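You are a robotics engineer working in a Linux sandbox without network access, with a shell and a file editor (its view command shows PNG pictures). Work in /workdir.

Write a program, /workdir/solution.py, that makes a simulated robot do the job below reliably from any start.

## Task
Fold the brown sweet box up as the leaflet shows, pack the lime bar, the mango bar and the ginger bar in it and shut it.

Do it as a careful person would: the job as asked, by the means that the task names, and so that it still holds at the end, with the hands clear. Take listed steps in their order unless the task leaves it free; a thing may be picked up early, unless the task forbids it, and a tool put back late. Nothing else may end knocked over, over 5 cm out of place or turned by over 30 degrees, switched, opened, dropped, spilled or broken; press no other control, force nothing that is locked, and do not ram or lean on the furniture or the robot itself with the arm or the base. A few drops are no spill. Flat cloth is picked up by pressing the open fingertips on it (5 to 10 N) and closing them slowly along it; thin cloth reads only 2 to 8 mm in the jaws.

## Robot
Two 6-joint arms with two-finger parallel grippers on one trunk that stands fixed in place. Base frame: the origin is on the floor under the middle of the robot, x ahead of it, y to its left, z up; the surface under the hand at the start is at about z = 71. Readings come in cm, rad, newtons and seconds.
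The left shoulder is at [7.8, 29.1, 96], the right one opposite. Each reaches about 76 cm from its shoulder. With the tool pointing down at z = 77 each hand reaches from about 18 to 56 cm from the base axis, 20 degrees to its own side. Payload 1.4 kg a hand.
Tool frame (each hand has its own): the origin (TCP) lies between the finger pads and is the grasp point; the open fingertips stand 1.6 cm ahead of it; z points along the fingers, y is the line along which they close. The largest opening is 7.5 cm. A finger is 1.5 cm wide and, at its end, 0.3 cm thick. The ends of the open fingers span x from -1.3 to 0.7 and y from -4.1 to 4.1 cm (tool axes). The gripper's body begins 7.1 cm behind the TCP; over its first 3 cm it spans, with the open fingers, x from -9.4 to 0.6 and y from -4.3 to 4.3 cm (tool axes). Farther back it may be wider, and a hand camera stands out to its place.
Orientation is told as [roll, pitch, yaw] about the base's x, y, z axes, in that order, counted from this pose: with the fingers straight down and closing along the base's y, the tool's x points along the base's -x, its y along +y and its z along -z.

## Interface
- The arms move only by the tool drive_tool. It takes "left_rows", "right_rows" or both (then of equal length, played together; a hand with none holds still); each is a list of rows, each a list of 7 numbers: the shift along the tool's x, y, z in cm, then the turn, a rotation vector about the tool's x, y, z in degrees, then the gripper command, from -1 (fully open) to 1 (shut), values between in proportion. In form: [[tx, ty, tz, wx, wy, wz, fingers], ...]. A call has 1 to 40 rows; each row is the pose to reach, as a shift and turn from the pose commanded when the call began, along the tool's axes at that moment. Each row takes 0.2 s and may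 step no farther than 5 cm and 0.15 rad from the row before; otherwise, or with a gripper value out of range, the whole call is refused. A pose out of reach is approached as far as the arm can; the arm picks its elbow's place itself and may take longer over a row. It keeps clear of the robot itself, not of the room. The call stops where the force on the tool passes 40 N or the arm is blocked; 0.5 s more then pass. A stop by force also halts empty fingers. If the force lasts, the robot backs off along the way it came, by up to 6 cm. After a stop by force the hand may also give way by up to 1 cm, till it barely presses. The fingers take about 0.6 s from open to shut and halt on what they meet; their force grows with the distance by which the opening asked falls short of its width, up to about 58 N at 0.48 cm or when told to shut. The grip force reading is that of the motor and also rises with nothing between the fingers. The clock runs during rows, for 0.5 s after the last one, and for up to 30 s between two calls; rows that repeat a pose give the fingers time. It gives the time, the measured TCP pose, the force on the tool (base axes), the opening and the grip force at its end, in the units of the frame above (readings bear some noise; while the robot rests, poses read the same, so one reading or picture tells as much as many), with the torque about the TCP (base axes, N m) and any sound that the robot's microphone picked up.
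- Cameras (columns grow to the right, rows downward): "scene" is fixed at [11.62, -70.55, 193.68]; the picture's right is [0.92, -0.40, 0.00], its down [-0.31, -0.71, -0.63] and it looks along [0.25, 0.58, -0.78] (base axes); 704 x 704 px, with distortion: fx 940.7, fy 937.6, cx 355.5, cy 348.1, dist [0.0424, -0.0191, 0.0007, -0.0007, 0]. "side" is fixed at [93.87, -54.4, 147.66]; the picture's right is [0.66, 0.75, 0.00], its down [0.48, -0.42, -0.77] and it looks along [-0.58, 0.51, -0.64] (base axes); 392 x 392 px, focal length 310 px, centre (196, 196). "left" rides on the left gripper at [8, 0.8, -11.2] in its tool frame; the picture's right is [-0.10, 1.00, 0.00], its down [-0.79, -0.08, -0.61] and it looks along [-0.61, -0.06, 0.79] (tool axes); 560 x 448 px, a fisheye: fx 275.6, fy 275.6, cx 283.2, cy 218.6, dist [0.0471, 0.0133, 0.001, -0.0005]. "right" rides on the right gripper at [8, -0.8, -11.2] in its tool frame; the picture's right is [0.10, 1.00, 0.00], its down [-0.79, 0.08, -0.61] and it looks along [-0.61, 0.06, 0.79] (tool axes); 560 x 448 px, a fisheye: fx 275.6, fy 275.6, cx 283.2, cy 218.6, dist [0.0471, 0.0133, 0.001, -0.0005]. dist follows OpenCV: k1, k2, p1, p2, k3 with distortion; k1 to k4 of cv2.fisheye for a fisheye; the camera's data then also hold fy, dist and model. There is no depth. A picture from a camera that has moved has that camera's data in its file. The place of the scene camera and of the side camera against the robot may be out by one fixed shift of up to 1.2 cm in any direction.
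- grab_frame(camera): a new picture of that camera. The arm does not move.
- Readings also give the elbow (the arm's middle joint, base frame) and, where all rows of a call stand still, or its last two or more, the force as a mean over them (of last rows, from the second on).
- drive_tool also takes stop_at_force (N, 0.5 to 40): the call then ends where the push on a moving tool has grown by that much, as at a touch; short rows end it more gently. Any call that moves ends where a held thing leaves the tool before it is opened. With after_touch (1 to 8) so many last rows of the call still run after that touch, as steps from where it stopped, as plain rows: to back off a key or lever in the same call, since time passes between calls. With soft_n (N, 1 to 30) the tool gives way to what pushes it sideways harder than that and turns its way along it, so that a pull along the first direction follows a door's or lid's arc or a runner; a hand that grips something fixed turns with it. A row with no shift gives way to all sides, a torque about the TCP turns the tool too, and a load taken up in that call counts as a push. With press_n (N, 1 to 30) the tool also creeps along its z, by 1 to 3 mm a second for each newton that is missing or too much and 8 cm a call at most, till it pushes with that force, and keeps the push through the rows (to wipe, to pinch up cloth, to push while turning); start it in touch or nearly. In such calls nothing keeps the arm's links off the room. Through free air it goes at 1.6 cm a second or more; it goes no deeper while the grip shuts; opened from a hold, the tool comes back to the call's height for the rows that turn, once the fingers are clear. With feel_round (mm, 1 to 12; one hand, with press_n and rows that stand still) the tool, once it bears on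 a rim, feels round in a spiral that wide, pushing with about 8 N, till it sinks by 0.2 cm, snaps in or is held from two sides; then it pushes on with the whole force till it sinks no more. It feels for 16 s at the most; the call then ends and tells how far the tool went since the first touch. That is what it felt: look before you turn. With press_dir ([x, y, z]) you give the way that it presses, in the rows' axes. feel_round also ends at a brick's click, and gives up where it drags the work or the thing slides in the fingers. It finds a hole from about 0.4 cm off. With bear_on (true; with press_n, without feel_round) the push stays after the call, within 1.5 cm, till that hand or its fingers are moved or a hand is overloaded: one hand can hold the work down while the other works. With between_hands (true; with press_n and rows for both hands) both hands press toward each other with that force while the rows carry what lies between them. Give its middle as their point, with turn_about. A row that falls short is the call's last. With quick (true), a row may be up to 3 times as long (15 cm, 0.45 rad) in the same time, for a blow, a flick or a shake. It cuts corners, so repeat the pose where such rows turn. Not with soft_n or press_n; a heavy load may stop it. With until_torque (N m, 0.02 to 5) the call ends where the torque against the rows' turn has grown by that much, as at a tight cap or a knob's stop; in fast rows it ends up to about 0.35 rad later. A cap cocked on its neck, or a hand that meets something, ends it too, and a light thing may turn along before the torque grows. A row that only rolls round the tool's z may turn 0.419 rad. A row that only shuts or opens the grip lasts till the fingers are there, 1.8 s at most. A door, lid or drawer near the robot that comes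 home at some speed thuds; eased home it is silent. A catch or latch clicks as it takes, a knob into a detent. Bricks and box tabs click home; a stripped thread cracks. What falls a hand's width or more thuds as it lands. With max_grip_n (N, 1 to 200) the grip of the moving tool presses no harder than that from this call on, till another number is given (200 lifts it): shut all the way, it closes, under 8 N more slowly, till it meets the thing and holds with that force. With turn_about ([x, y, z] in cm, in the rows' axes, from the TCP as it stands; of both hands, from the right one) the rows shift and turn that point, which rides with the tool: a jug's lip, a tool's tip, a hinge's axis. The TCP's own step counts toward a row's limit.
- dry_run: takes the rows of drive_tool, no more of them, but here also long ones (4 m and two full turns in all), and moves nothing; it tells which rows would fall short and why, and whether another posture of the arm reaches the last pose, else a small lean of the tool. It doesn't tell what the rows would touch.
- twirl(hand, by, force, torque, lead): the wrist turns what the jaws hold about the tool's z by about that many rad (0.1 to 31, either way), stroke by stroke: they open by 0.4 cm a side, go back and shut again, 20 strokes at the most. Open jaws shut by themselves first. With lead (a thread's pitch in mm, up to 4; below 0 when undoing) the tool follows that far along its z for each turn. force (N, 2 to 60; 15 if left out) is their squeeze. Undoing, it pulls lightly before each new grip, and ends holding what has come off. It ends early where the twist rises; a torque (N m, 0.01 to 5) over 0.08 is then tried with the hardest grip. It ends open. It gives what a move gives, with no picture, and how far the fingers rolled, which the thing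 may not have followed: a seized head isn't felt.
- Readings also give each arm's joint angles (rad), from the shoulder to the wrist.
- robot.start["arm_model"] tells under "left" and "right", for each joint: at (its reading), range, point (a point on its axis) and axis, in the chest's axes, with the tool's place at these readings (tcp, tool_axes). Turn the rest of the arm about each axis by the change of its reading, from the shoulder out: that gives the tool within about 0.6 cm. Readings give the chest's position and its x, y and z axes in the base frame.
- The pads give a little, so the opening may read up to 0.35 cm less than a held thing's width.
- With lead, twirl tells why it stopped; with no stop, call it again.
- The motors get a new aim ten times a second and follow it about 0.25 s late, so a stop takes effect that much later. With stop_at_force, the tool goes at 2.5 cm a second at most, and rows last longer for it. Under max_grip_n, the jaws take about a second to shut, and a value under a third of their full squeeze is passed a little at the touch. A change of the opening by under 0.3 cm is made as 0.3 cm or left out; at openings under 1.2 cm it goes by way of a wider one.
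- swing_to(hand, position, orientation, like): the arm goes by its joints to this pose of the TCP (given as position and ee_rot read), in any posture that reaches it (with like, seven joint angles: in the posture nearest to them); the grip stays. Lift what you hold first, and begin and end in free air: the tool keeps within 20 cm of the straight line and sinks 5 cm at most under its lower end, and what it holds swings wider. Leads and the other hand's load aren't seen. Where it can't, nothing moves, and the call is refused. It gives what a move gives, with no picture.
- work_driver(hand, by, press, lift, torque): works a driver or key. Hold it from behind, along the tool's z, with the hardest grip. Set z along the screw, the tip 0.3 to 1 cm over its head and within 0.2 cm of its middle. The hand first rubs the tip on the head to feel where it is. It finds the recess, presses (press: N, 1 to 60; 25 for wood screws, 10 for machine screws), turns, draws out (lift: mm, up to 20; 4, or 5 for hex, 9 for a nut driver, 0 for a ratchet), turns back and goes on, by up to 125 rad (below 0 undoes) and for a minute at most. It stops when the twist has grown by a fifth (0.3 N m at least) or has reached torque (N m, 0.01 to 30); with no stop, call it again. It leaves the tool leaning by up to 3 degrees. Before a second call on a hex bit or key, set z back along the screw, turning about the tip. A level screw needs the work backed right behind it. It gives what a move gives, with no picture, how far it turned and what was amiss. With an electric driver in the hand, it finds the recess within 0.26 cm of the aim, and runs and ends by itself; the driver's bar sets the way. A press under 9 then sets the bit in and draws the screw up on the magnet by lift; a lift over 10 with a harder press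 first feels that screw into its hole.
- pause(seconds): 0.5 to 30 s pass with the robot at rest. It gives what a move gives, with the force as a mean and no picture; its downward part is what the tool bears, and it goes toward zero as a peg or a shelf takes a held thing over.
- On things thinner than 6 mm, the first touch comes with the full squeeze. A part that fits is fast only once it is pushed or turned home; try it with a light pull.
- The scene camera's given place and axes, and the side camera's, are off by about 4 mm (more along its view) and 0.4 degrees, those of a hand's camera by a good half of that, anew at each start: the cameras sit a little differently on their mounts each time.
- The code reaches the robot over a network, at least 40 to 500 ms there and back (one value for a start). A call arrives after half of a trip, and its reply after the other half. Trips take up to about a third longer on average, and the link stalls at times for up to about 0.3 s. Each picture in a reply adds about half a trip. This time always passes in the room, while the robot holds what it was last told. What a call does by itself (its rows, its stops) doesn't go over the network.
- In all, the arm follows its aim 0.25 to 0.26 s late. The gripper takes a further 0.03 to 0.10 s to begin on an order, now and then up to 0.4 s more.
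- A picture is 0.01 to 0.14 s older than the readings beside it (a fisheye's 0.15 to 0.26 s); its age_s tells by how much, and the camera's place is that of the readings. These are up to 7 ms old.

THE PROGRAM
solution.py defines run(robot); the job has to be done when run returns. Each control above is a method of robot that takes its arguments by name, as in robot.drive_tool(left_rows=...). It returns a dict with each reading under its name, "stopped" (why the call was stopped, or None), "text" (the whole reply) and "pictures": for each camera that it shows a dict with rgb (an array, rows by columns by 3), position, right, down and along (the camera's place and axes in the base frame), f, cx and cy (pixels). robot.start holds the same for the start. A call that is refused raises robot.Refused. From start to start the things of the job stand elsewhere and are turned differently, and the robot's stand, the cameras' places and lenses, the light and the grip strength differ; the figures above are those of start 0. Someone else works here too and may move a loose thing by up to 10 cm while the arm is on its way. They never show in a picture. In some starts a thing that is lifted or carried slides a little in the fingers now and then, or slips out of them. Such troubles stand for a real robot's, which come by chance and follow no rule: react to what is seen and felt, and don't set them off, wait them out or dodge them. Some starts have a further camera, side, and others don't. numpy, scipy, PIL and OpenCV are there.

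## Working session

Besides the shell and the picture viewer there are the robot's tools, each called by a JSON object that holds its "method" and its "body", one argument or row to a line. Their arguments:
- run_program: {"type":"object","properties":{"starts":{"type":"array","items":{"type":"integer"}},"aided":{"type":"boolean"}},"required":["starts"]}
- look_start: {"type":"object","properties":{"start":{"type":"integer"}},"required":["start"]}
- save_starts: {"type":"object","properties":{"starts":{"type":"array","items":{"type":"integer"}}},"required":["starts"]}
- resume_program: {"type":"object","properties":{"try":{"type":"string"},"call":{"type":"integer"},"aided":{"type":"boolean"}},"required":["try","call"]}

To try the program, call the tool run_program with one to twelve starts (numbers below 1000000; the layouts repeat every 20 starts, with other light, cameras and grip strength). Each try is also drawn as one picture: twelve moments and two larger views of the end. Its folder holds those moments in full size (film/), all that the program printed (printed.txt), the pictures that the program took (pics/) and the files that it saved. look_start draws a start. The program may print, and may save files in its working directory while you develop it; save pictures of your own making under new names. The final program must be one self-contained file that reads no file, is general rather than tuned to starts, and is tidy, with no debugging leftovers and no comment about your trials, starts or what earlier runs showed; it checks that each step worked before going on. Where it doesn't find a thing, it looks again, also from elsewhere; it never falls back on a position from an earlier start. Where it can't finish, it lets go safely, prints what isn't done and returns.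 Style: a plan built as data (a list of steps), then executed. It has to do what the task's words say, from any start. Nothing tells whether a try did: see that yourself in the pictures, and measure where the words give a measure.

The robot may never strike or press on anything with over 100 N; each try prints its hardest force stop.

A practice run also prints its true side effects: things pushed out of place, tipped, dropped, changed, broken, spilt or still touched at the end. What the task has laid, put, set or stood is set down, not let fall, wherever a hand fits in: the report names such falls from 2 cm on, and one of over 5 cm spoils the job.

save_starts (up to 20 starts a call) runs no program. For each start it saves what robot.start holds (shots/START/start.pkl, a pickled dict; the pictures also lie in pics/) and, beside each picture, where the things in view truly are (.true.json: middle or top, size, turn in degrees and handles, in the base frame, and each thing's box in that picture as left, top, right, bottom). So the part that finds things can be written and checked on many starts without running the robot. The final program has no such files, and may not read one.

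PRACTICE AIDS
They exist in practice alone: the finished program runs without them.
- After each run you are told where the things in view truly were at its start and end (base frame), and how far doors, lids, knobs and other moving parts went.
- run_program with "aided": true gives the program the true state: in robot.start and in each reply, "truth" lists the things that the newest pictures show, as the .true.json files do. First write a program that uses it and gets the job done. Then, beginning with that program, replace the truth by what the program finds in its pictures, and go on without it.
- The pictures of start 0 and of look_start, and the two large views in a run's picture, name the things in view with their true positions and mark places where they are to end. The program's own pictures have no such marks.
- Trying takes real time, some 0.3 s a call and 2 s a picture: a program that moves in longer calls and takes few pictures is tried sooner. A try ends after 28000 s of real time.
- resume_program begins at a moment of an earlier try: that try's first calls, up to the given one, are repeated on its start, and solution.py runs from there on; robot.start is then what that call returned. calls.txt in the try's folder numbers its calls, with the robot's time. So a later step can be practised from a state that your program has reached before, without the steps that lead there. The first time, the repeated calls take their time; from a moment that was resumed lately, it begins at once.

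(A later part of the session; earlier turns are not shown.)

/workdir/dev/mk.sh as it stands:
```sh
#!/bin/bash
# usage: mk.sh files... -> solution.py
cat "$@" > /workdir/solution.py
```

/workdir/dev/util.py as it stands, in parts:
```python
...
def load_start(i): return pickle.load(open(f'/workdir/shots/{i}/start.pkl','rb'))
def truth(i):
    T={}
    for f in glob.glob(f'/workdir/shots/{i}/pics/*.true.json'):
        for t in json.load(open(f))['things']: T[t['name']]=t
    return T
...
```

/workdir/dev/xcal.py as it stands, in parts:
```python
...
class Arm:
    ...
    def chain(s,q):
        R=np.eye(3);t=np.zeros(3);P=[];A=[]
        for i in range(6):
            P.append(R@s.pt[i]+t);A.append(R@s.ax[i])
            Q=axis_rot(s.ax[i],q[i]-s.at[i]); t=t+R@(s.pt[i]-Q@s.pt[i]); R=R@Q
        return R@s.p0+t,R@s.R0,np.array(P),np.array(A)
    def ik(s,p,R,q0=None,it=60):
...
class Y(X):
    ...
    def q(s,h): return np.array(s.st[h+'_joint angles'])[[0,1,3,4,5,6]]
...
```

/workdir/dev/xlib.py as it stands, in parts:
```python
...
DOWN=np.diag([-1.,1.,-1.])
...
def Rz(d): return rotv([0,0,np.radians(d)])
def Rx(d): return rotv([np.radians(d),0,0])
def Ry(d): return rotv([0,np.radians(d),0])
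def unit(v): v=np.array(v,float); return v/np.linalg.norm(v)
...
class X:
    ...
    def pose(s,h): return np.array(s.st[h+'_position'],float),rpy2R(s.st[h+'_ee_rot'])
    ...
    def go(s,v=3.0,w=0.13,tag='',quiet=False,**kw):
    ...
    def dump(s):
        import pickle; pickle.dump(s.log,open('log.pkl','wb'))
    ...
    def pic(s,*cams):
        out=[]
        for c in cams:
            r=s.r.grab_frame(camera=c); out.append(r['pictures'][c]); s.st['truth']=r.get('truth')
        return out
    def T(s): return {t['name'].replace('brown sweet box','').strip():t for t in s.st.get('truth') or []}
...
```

{"method": "resume_program", "body": {
  "try": "019_start1",
  "call": 56,
  "aided": true
}}

```text
start 1: the program ran to its end; ended at 166 s after 50 calls; force stops 0; side effects: sweets is still touched; sweets left side is still touched; picture: runs/021_start1/film.png
truly, at the start (base frame, cm): brown sweet box middle [48.5, 18.4, 73.1], turned -6.0 degrees; lime bar middle [40.9, -11.4, 74.7], turned -91.0 degrees; brown sweet box inside top [48.5, 18.5, 73.3], turned -6.0 degrees; mango bar middle [48.9, -11.4, 74.7], turned -91.0 degrees; ginger bar middle [56.9, -11.5, 74.7], turned -91.0 degrees; brown sweet box left side middle [38.0, 19.6, 73.1], turned to -0.0 degrees (shut 90.0, open 0.0); brown sweet box left front ear middle [36.9, 9.9, 73.1], turned to -0.0 degrees (shut 90.0, open 0.0); brown sweet box left back ear middle [39.1, 29.0, 73.1], turned to 0.0 degrees (shut 90.0, open 0.0); sweets board middle [48.9, -11.4, 73.4], turned -91.0 degrees; brown sweet box front wall middle [47.4, 8.9, 73.1], turned to -0.0 degrees (shut 90.0, open 0.0); brown sweet box wall top middle [47.1, 6.2, 73.1], turned to -0.0 degrees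 (shut 90.0, open 0.0); brown sweet box back wall middle [49.5, 27.8, 73.1], turned to -0.0 degrees (shut 90.0, open 0.0); brown sweet box inner wall middle [46.8, 3.6, 73.1], turned to 0.0 degrees (shut 90.0, open 0.0); brown sweet box left lid wing middle [41.2, 38.2, 73.1], turned to 0.0 degrees (shut 90.0, open 0.0); brown sweet box right side middle [58.9, 17.2, 73.1], turned to -0.0 degrees (shut 90.0, open 0.0); brown sweet box lid middle [50.6, 36.8, 73.1], turned to 0.0 degrees (shut 90.0, open 0.0)
truly, at the end (base frame, cm): brown sweet box middle [42.8, 15.0, 73.1], turned -12.0 degrees; lime bar middle [40.9, -11.4, 74.7], turned -91.0 degrees; brown sweet box inside top [42.9, 15.2, 73.3], turned -12.0 degrees; mango bar middle [48.9, -11.5, 74.7], turned -91.0 degrees; ginger bar middle [56.9, -11.5, 74.7], turned -91.0 degrees; brown sweet box left side middle [36.7, 16.4, 74.6], turned to 142.0 degrees (shut 90.0, open 0.0); brown sweet box front wall middle [40.8, 5.7, 73.2], turned to 1.0 degrees (shut 90.0, open 0.0); brown sweet box right front ear middle [51.0, 3.3, 73.2], turned to 1.3 degrees (shut 90.0, open 0.0); brown sweet box right side middle [53.1, 12.8, 73.2], turned to 0.3 degrees (shut 90.0, open 0.0); brown sweet box left back ear middle [38.2, 25.6, 75.2], turned to -16.7 degrees (shut 90.0, open 0.0); brown sweet box wall top middle [40.2, 3.1, 73.2], turned to 0.4 degrees (shut 90.0, open 0.0); brown sweet box back wall middle [44.9, 24.3, 73.1], turned to 0.0 degrees (shut 90.0, open 0.0); brown sweet box inner wall middle [39.7, 0.5, 73.3], turned to 0.1 degrees (shut 90.0, open 0.0); brown sweet box left front ear middle [34.1, 7.1, 75.3], turned to -16.8 degrees (shut 90.0, open 0.0); brown sweet box right back ear middle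 [55.1, 22.0, 73.2], turned to 0.1 degrees (shut 90.0, open 0.0); brown sweet box lid middle [46.8, 33.1, 73.1], turned to -0.0 degrees (shut 90.0, open 0.0)
truly, parts that move: brown sweet box left side turns from 90 (shut) to 0 (open) degrees: -0 at the start, -0 to 142 on the way, 142 at the end; brown sweet box left front ear turns from 90 (shut) to 0 (open) degrees: -0 at the start, -16.8 to -0 on the way, -16.8 at the end; brown sweet box left back ear turns from 90 (shut) to 0 (open) degrees: 0 at the start, -16.7 to 0 on the way, -16.7 at the end; brown sweet box front wall turns from 90 (shut) to 0 (open) degrees: -0 at the start, -0 to 1.8 on the way, 1 at the end; brown sweet box wall top turns from 90 (shut) to 0 (open) degrees: -0 at the start, -0 to 0.4 on the way, 0.4 at the end; brown sweet box back wall turns from 90 (shut) to 0 (open) degrees: -0 at the start, -1.2 to -0 on the way, 0 at the end; brown sweet box inner wall turns from 90 (shut) to 0 (open) degrees: 0 at the start, 0 to 0.1 on the way, 0.1 at the end; brown sweet box left lid wing turns from 90 (shut) to 0 (open) degrees: 0 at the start, 0 to 0 on the way, 0 at the end
 after 10 box [42.7, 15.0, 73.2] -12.0 0 {'ls': 75.4, 'lfe': -1.4, 'fw': 1.0}
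 l tip [-12.51   1.92   8.12] e [-0.   -0.06  0.11] F [3.3 0.1 0.2] gap 0.0 41.8  
 l tip [-12.21   1.81   2.88] e [ 0.25 -0.17  0.39] F [-0.3  1.1  2.3] gap 0.0 41.9  
 r tip [ -0.32 -20.57  18.86] e [ 0.12 -0.02 -0.13] F [3.4 2.9 0.7] gap 0.0 44.0  
cal right 207 inn [ 0.03 -1.04 -0.7 ] [-2.1  3.8 -0.4]
 r tip [ 5.28 -5.19  7.04] e [ 0.27 -0.21  0.03] F [-3.8 -5.   0.5] gap 0.0 44.0  
cal right 199 inn [0.09 0.11 0.34] [-0.3 -0.3  0.7]
 r tip [ 5.38 -4.8   0.55] e [0.34 0.16 0.75] F [-3.4 -4.5  2.3] gap 0.0 44.0  
hold r tip [ 5.11 -4.84  0.28] e [2.06 3.68 4.84] F [-2.  -2.8  9.2] gap 0.0 43.5  
arc l tip [-7.02  1.78  4.33] e [-1.3   0.29 -0.32] F [-3.  -0.7 -0.8] gap 0.0 42.0  
    90 box [42.8, 15.0, 73.1] -12.0 0 {'ls': 108.5, 'fw': 1.0, 'rfe': 1.3, 'lfe': -1.4}
arc l tip [-5.83  1.78  3.65] e [-1.06  0.2  -0.07] F [-3.5  0.1  1.6] gap 0.0 41.9  
    120 box [42.8, 15.0, 73.1] -12.0 0 {'ls': 125.8, 'fw': 1.0, 'rfe': 1.3, 'lfe': -1.4}
arc l tip [-5.24  1.74  3.02] e [-0.59  0.04  0.47] F [-3.9  0.1  4.4] gap 0.0 41.8  
    140 box [42.8, 15.0, 73.1] -12.0 0 {'ls': 136.2, 'fw': 1.0, 'rfe': 1.3, 'lbe': -3.2, 'lfe': -3.3}
arc l tip [-5.02  1.77  2.71] e [-0.2  -0.04  1.21] F [-2.8  0.1  8.1] gap 0.0 42.2  
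    155 box [42.8, 15.0, 73.1] -12.0 0 {'ls': 140.4, 'fw': 1.0, 'rfe': 1.3, 'lbe': -12.3, 'lfe': -12.3}
arc l tip [-5.02  1.77  2.71] e [ 0.2  -0.15  2.31] F [-3.   0.8  7.2] gap 0.0 42.4  ['left hand out of reach, approached as far as the arm can=row 2 (row 2: the arm would meet the other arm; short by 0.4 cm and 0.0 rad)']
    170 box [42.8, 15.0, 73.1] -12.0 0 {'ls': 140.5, 'fw': 1.0, 'rfe': 1.3, 'lbe': -12.5, 'lfe': -12.5}
arc l tip [-5.02  1.77  2.71] e [ 0.58 -0.24  3.05] F [-2.9  0.2  8.1] gap 0.0 42.0  ['left hand out of reach, approached as far as the arm can=row 1 (row 1: the arm would meet the other arm; short by 2.4 cm and 0.035 rad)']
    180 box [42.8, 15.0, 73.1] -12.0 0 {'ls': 140.5, 'fw': 1.0, 'rfe': 1.3, 'lbe': -12.6, 'lfe': -12.6}
 l tip [-4.96  1.75  2.64] e [ 8.12 -0.56 -4.93] F [-4.   0.1  7.6] gap 0.0 41.6  ['left hand out of reach, approached as far as the arm can=row 1 (row 1: the arm would meet the other arm; short by 1.8 cm and 0.017 rad)']
    free box [42.8, 15.0, 73.1] -12.0 0 {'ls': 141.5, 'fw': 1.0, 'rfe': 1.3, 'lbe': -14.6, 'lfe': -14.7}
    later box [42.8, 15.0, 73.1] -12.0 0 {'ls': 142.0, 'fw': 1.0, 'rfe': 1.3, 'lbe': -16.7, 'lfe': -16.8}
```

```bash
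cd /workdir; head -12 runs/021_start1/printed.txt | cut -c1-170; python3 - <<'E'
from PIL import Image
import glob
a=Image.open(sorted(glob.glob('runs/021_start1/film/*'))[-1]).crop((220,80,480,340)).resize((700,700),Image.BICUBIC)
b=Image.open(sorted(glob.glob('runs/021_start1/pics/*left.png'))[-1]).resize((875,700),Image.BICUBIC)
c=Image.new('RGB',(1575,700)); c.paste(a,(0,0)); c.paste(b,(700,0)); c=c.point(lambda v:int(255*(v/255)**0.7)); c.save('v/a.png')
E
```

```text
cal left 136 inn [-0.25  1.41 -0.59] [1.4 4.  1.5]
cal left 138 inn [ 0.02 -0.01  0.01] [0. 0. 0.]
    free box [42.1, 16.7, 73.2] -10.0 0 {'ls': 40.1}
    goal 110 [-0.1, -0.14, -0.04] [-0.24, -0.1, 0.15] box [43.4, 16.1, 73.3] -9.0 1 {'ls': 104.6, 'bw': -0.9, 'fw': 1.2}
[-0.25, -0.09, 0.12] [0.0, 0.7, 5.2]
    back box [43.3, 16.0, 73.3] -9.0 1 {'ls': 90.8, 'bw': -1.0, 'fw': 1.1}
    free after 10 box [43.7, 15.9, 73.2] -9.0 0 {'ls': 61.5, 'fw': 0.9}
    goal 130 [0.01, 0.01, -0.02] [-0.13, -0.04, 0.04] box [42.3, 15.4, 73.4] -12.0 2 {'ls': 127.5, 'lfe': -2.0, 'bw': -1.1, 'fw': 1.8, 'rfe': 1.7}
[-0.09, -0.05, -0.02] [1.0, -1.0, 1.4]
    back box [42.7, 15.0, 73.3] -12.0 1 {'ls': 89.6, 'lfe': -1.4, 'bw': -1.2, 'fw': 1.1}
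    free after 10 box [42.7, 15.0, 73.2] -12.0 0 {'ls': 75.4, 'lfe': -1.4, 'fw': 1.0}
 l tip [-12.51   1.92   8.12] e [-0.   -0.06  0.11] F [3.3 0.1 0.2] gap 0.0 41.8  
```

View /workdir/v/a.png

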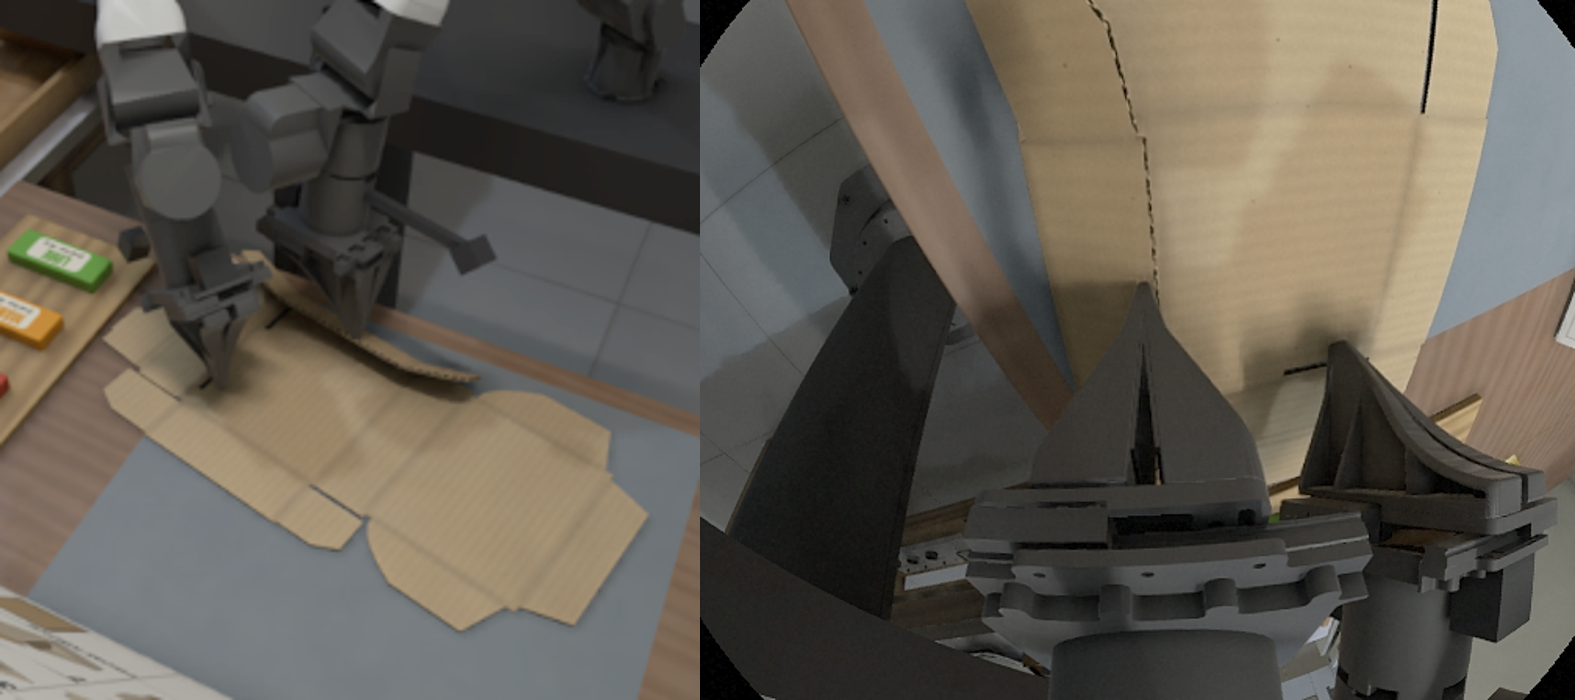

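```bash
cd /workdir
cat > dev/e12.py <<'E'
import pickle
def hand_pts(g=7.5):
    return np.array([[x,y*(g/2+.3),1.6] for x in(-.8,.6) for y in(-1,1)]+[[x,y*5.5,-7.1] for x in(-9.4,.6) for y in(-1,1)]+[[9.5,y,-11.2] for y in(-2,2)]+[[-4.4+4*np.cos(a),4*np.sin(a),-17] for a in range(6)])
def run(robot):
    x=X(robot); rng=np.random.default_rng(int(robot.start['left_position'][0]*100)); T=x.T()['']; c=np.array([*T['centre'][:2],73.]); D=[]
    for h in ('left','right'):
        a=Arm(robot.start,h); q=np.array(x.st[h+'_joint angles'])[[0,1,3,4,5,6]]; q_home=q.copy(); sh=a.pt[0]; n=0
        def clear(q,m):
            p,R,P,A=a.chain(q); H=p+hand_pts()@R.T; bar=P[4]+7*A[4]*np.sign(A[4]@(P[4]-P[5]))
            return H[:,2].min()>73+m and H[:,0].max()<62 and bar[2]>82 and bar[0]<66 and min(P[3,0],P[4,0],P[5,0],H[:,0].min())>24
        def goto(q1,g):
            k=int(np.abs(q1-q).max()/0.07)+1
            r=x.go(quiet=True,**{h:[(*a.chain(q+(q1-q)*i/k)[:2],g) for i in range(1,k+1)]+[(None,None)]},v=4,w=0.14)
        if h=='left':
            p,R=x.pose('right'); x.go(quiet=True,right=[([28,-35,100],R)])
        while n<26:
            tip=c+[rng.uniform(-12,6),rng.uniform(-14,8),rng.uniform(4,14)]
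            az=np.degrees(np.arctan2(*(tip-sh)[1::-1])); R=Rz(az)@Ry(-rng.uniform(-30,55))@Rx(rng.uniform(-45,45))@DOWN@Rz(rng.uniform(-110,110))
            q1,e=a.ik(tip-1.6*R[:,2],R,q)
            if e>0.02 or (q1-a.rng[:,0]).min()<0.08 or (a.rng[:,1]-q1).min()<0.08 or q1[2]<0.6: continue
            if not all(clear(q+(q1-q)*t,3.5) for t in np.linspace(0.1,1,10)): continue
            cam=tip+R@[8,0,-12.8]; v=unit(c-cam)
            if v@(R@[-.61,0,.79])<0.75: continue
            goto(q1,rng.choice([-1,0,0.9])); q=np.array(x.st[h+'_joint angles'])[[0,1,3,4,5,6]]
            p=x.pic(h)[0]; n+=1
            D.append(dict(h=h,st={k:v for k,v in x.st.items() if k.startswith(h)},pic=p,cmd=x.cmd[h],truth=x.T().get('')))
        goto(q_home,-1)
        if h=='left': p,R=x.pose('left'); x.go(quiet=True,left=[([26,45,100],R)])
    pickle.dump(dict(D=D,start={k:v for k,v in robot.start.items() if k!='pictures'}),open('cal.pkl','wb')); x.dump()
E
dev/mk.sh dev/xlib.py dev/vis0.py dev/xcal.py dev/e12.py
```

```text
(no output)
```

{"method": "run_program", "body": {
  "starts": [2,7,10],
  "aided": true
}}

```text
start 2: the simulator could not run this start; take another

start 7: the simulator could not run this start; take another

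start 10: the simulator could not run this start; take another
```

```bash
cd /workdir
ls runs | tail -4; ls runs/022* 2>/dev/null | head; cat > /tmp/t.py <<'E'
import sys; sys.path.insert(0,'/workdir/dev')
import util
exec(open('/workdir/solution.py').read())
st=util.load_start(2); T=util.truth(2)['brown sweet box']; c=np.array([*T['centre'][:2],73.]); rng=np.random.default_rng(0)
for h in ('left','right'):
    a=Arm(st,h); q=np.array(st[h+'_joint angles'])[[0,1,3,4,5,6]]; p,R,P,A=a.chain(q); H=p+hand_pts()@R.T
    print(h,'start: min x of wrist/hand',min(P[3,0],P[4,0],P[5,0],H[:,0].min()))
    if h=='right':
        q,e=a.ik(np.array([28,-35,100.]),R,q); p,R,P,A=a.chain(q); H=p+hand_pts()@R.T; print('parked',min(P[3,0],P[4,0],P[5,0],H[:,0].min()))
E
timeout 60 python3 /tmp/t.py
```

```text
021_start1
022_start10
022_start2
022_start7
runs/022_start10:
pics
printed.txt
solution.py

runs/022_start2:
pics
printed.txt
solution.py

left start: min x of wrist/hand 26.478939741473088
right start: min x of wrist/hand 17.701414122339713
parked 18.50004822165193
```

```bash
cd /workdir; cat > dev/guard.py <<'E'
def _guarded(inner, wall=LIMIT_S):
    def run(robot):
        import threading, os, sys, traceback, time
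        main = threading.get_ident(); t0 = time.time()
        def stop():
            print('WATCHDOG'); traceback.print_stack(sys._current_frames()[main], file=sys.stdout); sys.stdout.flush(); os._exit(3)
        t = threading.Timer(wall, stop); t.daemon = True; t.start()
        try: inner(robot)
        finally: t.cancel(); print('real s', round(time.time() - t0), 'cpu', round(time.process_time()))
    return run
run = _guarded(run)
E
cat > dev/mk.sh <<'E'
#!/bin/bash
cd /workdir; (cat "$@"; echo; sed "s/LIMIT_S/${LIMIT:-400}/" dev/guard.py) > solution.py; python3 -m py_compile solution.py
E
cat > /tmp/g.py <<'E'
def run(robot):
    robot.pause(seconds=0.5)
    for i in range(10**9): pass
E
LIMIT=5 dev/mk.sh /tmp/g.py; for s in 2 7 10; do ls runs/022_start$s/pics | grep -c left.png; done; cat runs/022_start2/pics/$(ls runs/022_start2/pics | grep left.json | tail -1)
```

```text
27
27
27
{"position": [46.27, 16.01, 93.26], "right": [-0.9623, 0.0526, 0.2669], "down": [0.2248, 0.7063, 0.6713], "along": [-0.1533, 0.706, -0.6914], "f": 275.6, "cx": 283.2, "cy": 218.6, "fy": 275.6, "dist": [0.0471, 0.0133, 0.001, -0.0005], "model": "fisheye", "age_s": 0.21}
```

{"method": "run_program", "body": {
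  "starts": [1],
  "aided": true
}}

```text
start 1: the program did not end by itself; ended at 1 s after 1 calls; force stops 0; side effects: none; picture: runs/023_start1/film.png
truly, at the start (base frame, cm): brown sweet box middle [48.5, 18.4, 73.1], turned -6.0 degrees; lime bar middle [40.9, -11.4, 74.7], turned -91.0 degrees; brown sweet box inside top [48.5, 18.5, 73.3], turned -6.0 degrees; mango bar middle [48.9, -11.4, 74.7], turned -91.0 degrees; ginger bar middle [56.9, -11.5, 74.7], turned -91.0 degrees; brown sweet box left side middle [38.0, 19.6, 73.1], turned to -0.0 degrees (shut 90.0, open 0.0); brown sweet box left front ear middle [36.9, 9.9, 73.1], turned to -0.0 degrees (shut 90.0, open 0.0); brown sweet box left back ear middle [39.1, 29.0, 73.1], turned to 0.0 degrees (shut 90.0, open 0.0); sweets board middle [48.9, -11.4, 73.4], turned -91.0 degrees; brown sweet box front wall middle [47.4, 8.9, 73.1], turned to -0.0 degrees (shut 90.0, open 0.0); brown sweet box wall top middle [47.1, 6.2, 73.1], turned to -0.0 degrees (shut 90.0, open 0.0); brown sweet box back wall middle [49.5, 27.8, 73.1], turned to -0.0 degrees (shut 90.0, open 0.0); brown sweet box inner wall middle [46.8, 3.6, 73.1], turned to 0.0 degrees (shut 90.0, open 0.0); brown sweet box left lid wing middle [41.2, 38.2, 73.1], turned to 0.0 degrees (shut 90.0, open 0.0); brown sweet box right side middle [58.9, 17.2, 73.1], turned to -0.0 degrees (shut 90.0, open 0.0); brown sweet box lid middle [50.6, 36.8, 73.1], turned to 0.0 degrees (shut 90.0, open 0.0)
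truly, at the end (base frame, cm): brown sweet box middle [48.5, 18.4, 73.1], turned -6.0 degrees; lime bar middle [40.9, -11.4, 74.7], turned -91.0 degrees; brown sweet box inside top [48.5, 18.5, 73.3], turned -6.0 degrees; mango bar middle [48.9, -11.4, 74.7], turned -91.0 degrees; ginger bar middle [56.9, -11.5, 74.7], turned -91.0 degrees; brown sweet box left side middle [38.0, 19.6, 73.1], turned to -0.0 degrees (shut 90.0, open 0.0); brown sweet box left front ear middle [36.9, 9.9, 73.1], turned to -0.0 degrees (shut 90.0, open 0.0); brown sweet box left back ear middle [39.1, 29.0, 73.1], turned to 0.0 degrees (shut 90.0, open 0.0); sweets board middle [48.9, -11.4, 73.4], turned -91.0 degrees; brown sweet box front wall middle [47.4, 8.9, 73.1], turned to -0.0 degrees (shut 90.0, open 0.0); brown sweet box wall top middle [47.1, 6.2, 73.1], turned to -0.0 degrees (shut 90.0, open 0.0); brown sweet box back wall middle [49.5, 27.8, 73.1], turned to -0.0 degrees (shut 90.0, open 0.0); brown sweet box inner wall middle [46.8, 3.6, 73.1], turned to 0.0 degrees (shut 90.0, open 0.0); brown sweet box left lid wing middle [41.2, 38.2, 73.1], turned to 0.0 degrees (shut 90.0, open 0.0); brown sweet box right side middle [58.9, 17.2, 73.1], turned to -0.0 degrees (shut 90.0, open 0.0); brown sweet box lid middle [50.6, 36.8, 73.1], turned to 0.0 degrees (shut 90.0, open 0.0)
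truly, parts that move: brown sweet box left side turns from 90 (shut) to 0 (open) degrees: -0 at the start, -0 to -0 on the way, -0 at the end; brown sweet box left front ear turns from 90 (shut) to 0 (open) degrees: -0 at the start, -0 to -0 on the way, -0 at the end; brown sweet box left back ear turns from 90 (shut) to 0 (open) degrees: 0 at the start, 0 to 0 on the way, 0 at the end; brown sweet box front wall turns from 90 (shut) to 0 (open) degrees: -0 at the start, -0 to -0 on the way, -0 at the end; brown sweet box wall top turns from 90 (shut) to 0 (open) degrees: -0 at the start, -0 to -0 on the way, -0 at the end; brown sweet box back wall turns from 90 (shut) to 0 (open) degrees: -0 at the start, -0 to -0 on the way, -0 at the end; brown sweet box inner wall turns from 90 (shut) to 0 (open) degrees: 0 at the start, 0 to 0 on the way, 0 at the end; brown sweet box left lid wing turns from 90 (shut) to 0 (open) degrees: 0 at the start, 0 to 0 on the way, 0 at the end
WATCHDOG
  File "<frozen runpy>", line 203, in _run_module_as_main
  File "<frozen runpy>", line 88, in _run_code
  File "solution.py", line 12, in run
    try: inner(robot)
  File "solution.py", line 3, in run
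    for i in range(10**9): pass
```

```bash
cd /workdir; mkdir -p src; cat > /tmp/t.py <<'E'
import sys; sys.path.insert(0,'/workdir/dev')
from util import *
from scipy.spatial.transform import Rotation as Rot
np.set_printoptions(precision=3,suppress=True,linewidth=150)
acc={}
for i in range(20):
    T=truth(i); b=T['brown sweet box']; st=load_start(i)
    piv={n[16:]:np.array(t['pivot']) for n,t in T.items() if 'pivot' in t}
    ax=[np.array(t['axis']) for n,t in T.items() if n.endswith(('lid','back wall'))]
    yaw=np.radians(b['yaw'])
    R=Rot.from_euler('z',yaw).as_matrix()
    for n,p in piv.items(): acc.setdefault(n,[]).append(R.T@(p-b['centre']))
    for h in ('left',):
        c=st['pictures'][h]; Rt=Rot.from_euler('xyz',st[h+'_ee_rot']).as_matrix()@np.diag([-1,1,-1.])
        if i<4: print(i,b['foot_top_z'],st['chest position'],Rt.T@(np.array(c['position'])-st[h+'_position']),Rt.T@c['along'],Rt.T@c['right'],c['f'],c['cx'],c['cy'],c['dist'])
    print(b['foot_top_z'][0],end=' ')
print()
for n,a in acc.items(): print(n,len(a),np.mean(a,0),np.std(a,0))
print(st.keys())
E
timeout 100 python3 /tmp/t.py
```

```text
0 [73.0, 73.3] [0.01, 0.03, 95.99] [  7.959   0.65  -11.088] [-0.61  -0.059  0.79 ] [-0.099  0.995 -0.002] 275.6 283.2 218.6 [ 0.047  0.013  0.001 -0.001]
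73.0 1 [73.0, 73.3] [0.02, -0.02, 96.0] [  8.026   0.769 -11.12 ] [-0.608 -0.06   0.791] [-0.097  0.995  0.001] 275.6 283.2 218.6 [ 0.047  0.013  0.001 -0.001]
73.0 2 [73.0, 73.3] [0.01, 0.01, 96.01] [  7.926   0.712 -11.13 ] [-0.61  -0.059  0.79 ] [-0.096  0.995  0.   ] 275.6 283.2 218.6 [ 0.047  0.013  0.001 -0.001]
73.0 3 [73.0, 73.3] [-0.02, -0.01, 96.0] [  8.024   0.742 -11.113] [-0.609 -0.06   0.791] [-0.097  0.995  0.001] 275.6 283.2 218.6 [ 0.047  0.013  0.001 -0.001]
73.0 73.0 73.0 73.0 73.0 73.0 73.0 73.0 73.0 73.0 73.0 73.0 73.0 73.0 73.0 73.0 73.0 
left side 20 [-8.156  0.006  0.   ] [0.037 0.054 0.   ]
left back ear 20 [-10.579   6.831   0.   ] [0.058 0.071 0.   ]
left front ear 20 [-10.594  -6.815   0.   ] [0.043 0.072 0.   ]
left lid wing 20 [-7.702 18.554  0.   ] [0.127 0.052 0.   ]
back wall 20 [-0.012  7.158  0.   ] [0.064 0.045 0.   ]
front wall 20 [-0.017 -7.16   0.   ] [0.043 0.04  0.   ]
lid 14 [ 0.014 11.843  0.   ] [0.082 0.043 0.   ]
wall top 20 [ -0.021 -11.864   0.   ] [0.07  0.042 0.   ]
inner wall 18 [ -0.005 -12.548   0.   ] [0.054 0.033 0.   ]
right side 14 [8.128 0.019 0.   ] [0.04  0.051 0.   ]
right front ear 8 [10.576 -6.802  0.   ] [0.057 0.062 0.   ]
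right back ear 2 [10.651  6.743  0.   ] [0.031 0.058 0.   ]
lid flap 1 [ 0.236 25.142  0.   ] [0. 0. 0.]
dict_keys(['stopped', 'text', 'time_s', 'left_position', 'left_ee_rot', 'left_wrist_force', 'left_torque', 'left_finger_gap', 'left_gripper_force', 'left_joint angles', 'left_elbow', 'right_position', 'right_ee_rot', 'right_wrist_force', 'right_torque', 'right_finger_gap', 'right_gripper_force', 'right_joint angles', 'right_elbow', 'chest position', 'chest axes', 'pictures', 'arm_model'])
```

```bash
cd /workdir; cat > src/a_geo.py <<'E'
"""Folds a mailer box from its flat blank, packs three bars and shuts it.

Lengths are in cm, forces in N, and angles in degrees unless they are joint angles.
"""
import cv2
import numpy as np
from scipy.spatial.transform import Rotation

HANDS = ('left', 'right')
EX, EY, EZ = np.eye(3)
DOWN = np.diag([-1.0, 1.0, -1.0])


class Failed(Exception):
    """A step cannot be finished."""


# ---------------------------------------------------------------- geometry

def unit(v):
    v = np.asarray(v, float)
    return v / (np.linalg.norm(v, axis=-1, keepdims=True) + 1e-12)


def cross(a, b):
    a, b = np.asarray(a, float), np.asarray(b, float)
    return a[..., [1, 2, 0]] * b[..., [2, 0, 1]] - a[..., [2, 0, 1]] * b[..., [1, 2, 0]]


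def exp_rot(v):
    angle = np.sqrt(v[0] ** 2 + v[1] ** 2 + v[2] ** 2) + 1e-12
    x, y, z = v[0] / angle, v[1] / angle, v[2] / angle
    k = np.array([[0, -z, y], [z, 0, -x], [-y, x, 0]])
    return np.eye(3) + np.sin(angle) * k + (1 - np.cos(angle)) * k @ k


def log_rot(R):
    return Rotation.from_matrix(R).as_rotvec()


def turn(axis, degrees):
    return exp_rot(np.asarray(axis, float) * np.radians(degrees))


def sin(degrees):
    return np.sin(np.radians(degrees))


def cos(degrees):
    return np.cos(np.radians(degrees))


def heading(v):
    return np.degrees(np.arctan2(v[1], v[0]))


def wrap(degrees):
    return (degrees + 180) % 360 - 180


def frame(z, y):
    """Tool axes with the fingers along z, closing along y."""
    z = unit(z)
    y = unit(np.asarray(y, float) - z * (np.asarray(y, float) @ z))
    return np.column_stack([cross(y, z), y, z])


def leaning(azimuth, tilt, roll):
    """Tool axes with the fingers tilted from straight down toward an azimuth, then rolled."""
    return turn(EZ, azimuth) @ turn(EY, -tilt) @ DOWN @ turn(EZ, roll)
E
cat > src/c_box.py <<'E'


# ---------------------------------------------------------------- the blank
# Box frame: the origin is the middle of the base, in the middle of the card; y runs toward the lid.

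HALF_CARD = 0.15


def mirrored(points):
    return [(-x, y) for x, y in points[::-1]]


def symmetric(half):
    return half + mirrored(half)


def make_panels():
    """Name: (parent, point on the crease, way out from the crease, outline), all as they lie flat."""
    panels = {'base': (None, (0, 0), (1, 0), symmetric([(8.15, -7.15), (8.15, 7.15)]))}
    for side, sign in (('left', -1), ('right', 1)):
        def outline(points):
            return points if sign > 0 else mirrored(points)
        panels[side + ' side'] = ('base', (sign * 8.15, 0), (sign, 0),
                                  outline([(8.15, -6.85), (12.88, -6.85), (12.88, 6.85), (8.15, 6.85)]))
        panels[side + ' front ear'] = (side + ' side', (sign * 10.55, -6.85), (0, -1), outline(
            [(8.42, -6.85), (8.42, -13.0), (11.8, -13.0), (12.7, -11.0), (12.7, -6.85)]))
        panels[side + ' back ear'] = (side + ' side', (sign * 10.55, 6.85), (0, 1), outline(
            [(12.7, 6.85), (12.7, 10.3), (11.8, 12.2), (8.42, 12.2), (8.42, 6.85)]))
    panels['front wall'] = ('base', (0, -7.15), (0, -1), symmetric([(8.25, -11.85), (8.25, -7.15)]))
    panels['wall top'] = ('front wall', (0, -11.85), (0, -1), symmetric([(7.9, -12.55), (7.9, -11.85)]))
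    panels['inner wall'] = ('wall top', (0, -12.55), (0, -1), symmetric(
        [(2.7, -17.2), (2.9, -17.55), (6.0, -17.55), (6.2, -17.2), (7.6, -17.2), (7.87, -12.55)]))
    panels['back wall'] = ('base', (0, 7.15), (0, 1), symmetric([(8.15, 7.15), (8.15, 11.85)]))
    panels['lid'] = ('back wall', (0, 11.85), (0, 1), symmetric([(7.72, 11.85), (7.72, 25.17)]))
    panels['lid flap'] = ('lid', (0, 25.17), (0, 1), symmetric([(7.2, 25.17), (6.1, 29.1)]))
    wing = [(7.7, 12.5), (8.7, 12.75), (9.7, 13.6), (10.7, 14.9), (11.65, 16.7), (11.65, 23.0), (7.7, 24.5)]
    panels['left lid wing'] = ('lid', (-7.7, 18.55), (-1, 0), mirrored(wing))
    panels['right lid wing'] = ('lid', (7.7, 18.55), (1, 0), wing)
    return panels


class Blank:
    """The panels of the box, their creases and points along their edges."""

    GRID = 0.05
    SLOTS = [[(2.55, -6.85), (2.55, -6.4), (6.3, -6.4), (6.3, -6.85)]]

    def __init__(self):
        panels = make_panels()
        self.names = list(panels)
        self.index = {name: i for i, name in enumerate(self.names)}
        self.parent = [self.index.get(p[0]) for p in panels.values()]
        self.pivot = np.array([(*p[1], 0) for p in panels.values()], float)
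        self.out = np.array([(*p[2], 0) for p in panels.values()], float)
        self.axis = cross(self.out, EZ)
        self.outline = [np.array([(*v, 0) for v in p[3]], float) for p in panels.values()]
        self.below = np.eye(len(panels), dtype=bool)
        for i in range(1, len(panels)):
            self.below[:, i] |= self.below[:, self.parent[i]]
        self.map = np.full((1000, 600), -1, np.int8)
        for i, outline in enumerate(self.outline):
            mask = np.zeros(self.map.shape, np.uint8)
            cv2.fillPoly(mask, [np.round(self.cell(outline)).astype(np.int32)], 1)
            self.map[mask > 0] = i
        self.sample_edges()

    def cell(self, flat):
        return (flat[..., :2] + (15, 19)) / self.GRID

    def panel_at(self, flat):
        c = np.clip(np.round(self.cell(flat)), 0, (599, 999)).astype(int)
        return self.map[c[..., 1], c[..., 0]]

    def sample_edges(self):
        rows = []
        loops = list(enumerate(self.outline))
        loops += [(0, np.array([(*v, 0) for v in s])) for s in self.SLOTS + [mirrored(s) for s in self.SLOTS]]
        edge = 0
        for i, loop in loops:
            for a, b in zip(loop, np.roll(loop, -1, 0)):
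                length = np.linalg.norm(b - a)
                edge += 1
                if length < 0.9:
                    continue
                count = max(1, int((length - 0.4) / 0.5))
                normal = cross(unit(b - a), EZ)
                for s in 0.2 + (np.arange(count) + 0.5) / count * (length - 0.4):
                    p = a + s * (b - a) / length
                    beyond = self.panel_at(p + 0.12 * normal)
                    crease = i > 0 and beyond == self.parent[i]
                    if crease or beyond in (-1, i) or self.parent[beyond] != i:
                        rows.append((*p, *normal, i, edge, crease))
        rows = np.array(rows, float)
        self.points, self.normals = rows[:, :3], rows[:, 3:6]
        self.owner, self.edge, self.crease = rows[:, 6].astype(int), rows[:, 7].astype(int), rows[:, 8] > 0

    def fold(self, R0, t0, angles):
        """Rotation and shift of each panel, from where it lies in the flat blank."""
        R, t = [R0], [t0]
        for i in range(1, len(self.names)):
            Q, j = turn(self.axis[i], angles[i]), self.parent[i]
            R.append(R[j] @ Q)
            t.append(t[j] + R[j] @ (self.pivot[i] - Q @ self.pivot[i]))
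        return np.array(R), np.array(t)

    def hidden(self, R, t, eye, points, margin=0.45):
        """Which points lie behind a panel, as seen from the eye."""
        eyes = np.einsum('kji,kj->ki', R, eye - t)[:, None]
        local = (points[None] - t[:, None]) @ R
        with np.errstate(divide='ignore', invalid='ignore'):
            s = np.nan_to_num(eyes[..., 2] / (eyes[..., 2] - local[..., 2]), posinf=9, neginf=9).clip(-1, 9)
        hit = self.panel_at(eyes + s[..., None] * (local - eyes)) == np.arange(len(R))[:, None]
        before = (s > 0) & ((1 - s) * np.linalg.norm(points - eye, axis=1) > margin)
        return (hit & before).any(0)


BLANK = Blank()
E
cat > /tmp/t.py <<'E'
exec(open('/workdir/src/a_geo.py').read()+open('/workdir/src/c_box.py').read())
im=cv2.applyColorMap(((BLANK.map.astype(int)+1)*53%255).astype(np.uint8),cv2.COLORMAP_JET)
for p,n,c in zip(BLANK.points,BLANK.normals,BLANK.crease):
    a=BLANK.cell(p).astype(int); b=BLANK.cell(p+0.3*n).astype(int); cv2.line(im,tuple(map(int,a)),tuple(map(int,b)),(0,0,0) if c else (255,255,255),2)
cv2.imwrite('/workdir/v/a.png',im[::-1]); print(len(BLANK.points),BLANK.names)
E
timeout 100 python3 /tmp/t.py
```

```text
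644 ['base', 'left side', 'left front ear', 'left back ear', 'right side', 'right front ear', 'right back ear', 'front wall', 'wall top', 'inner wall', 'back wall', 'lid', 'lid flap', 'left lid wing', 'right lid wing']
```

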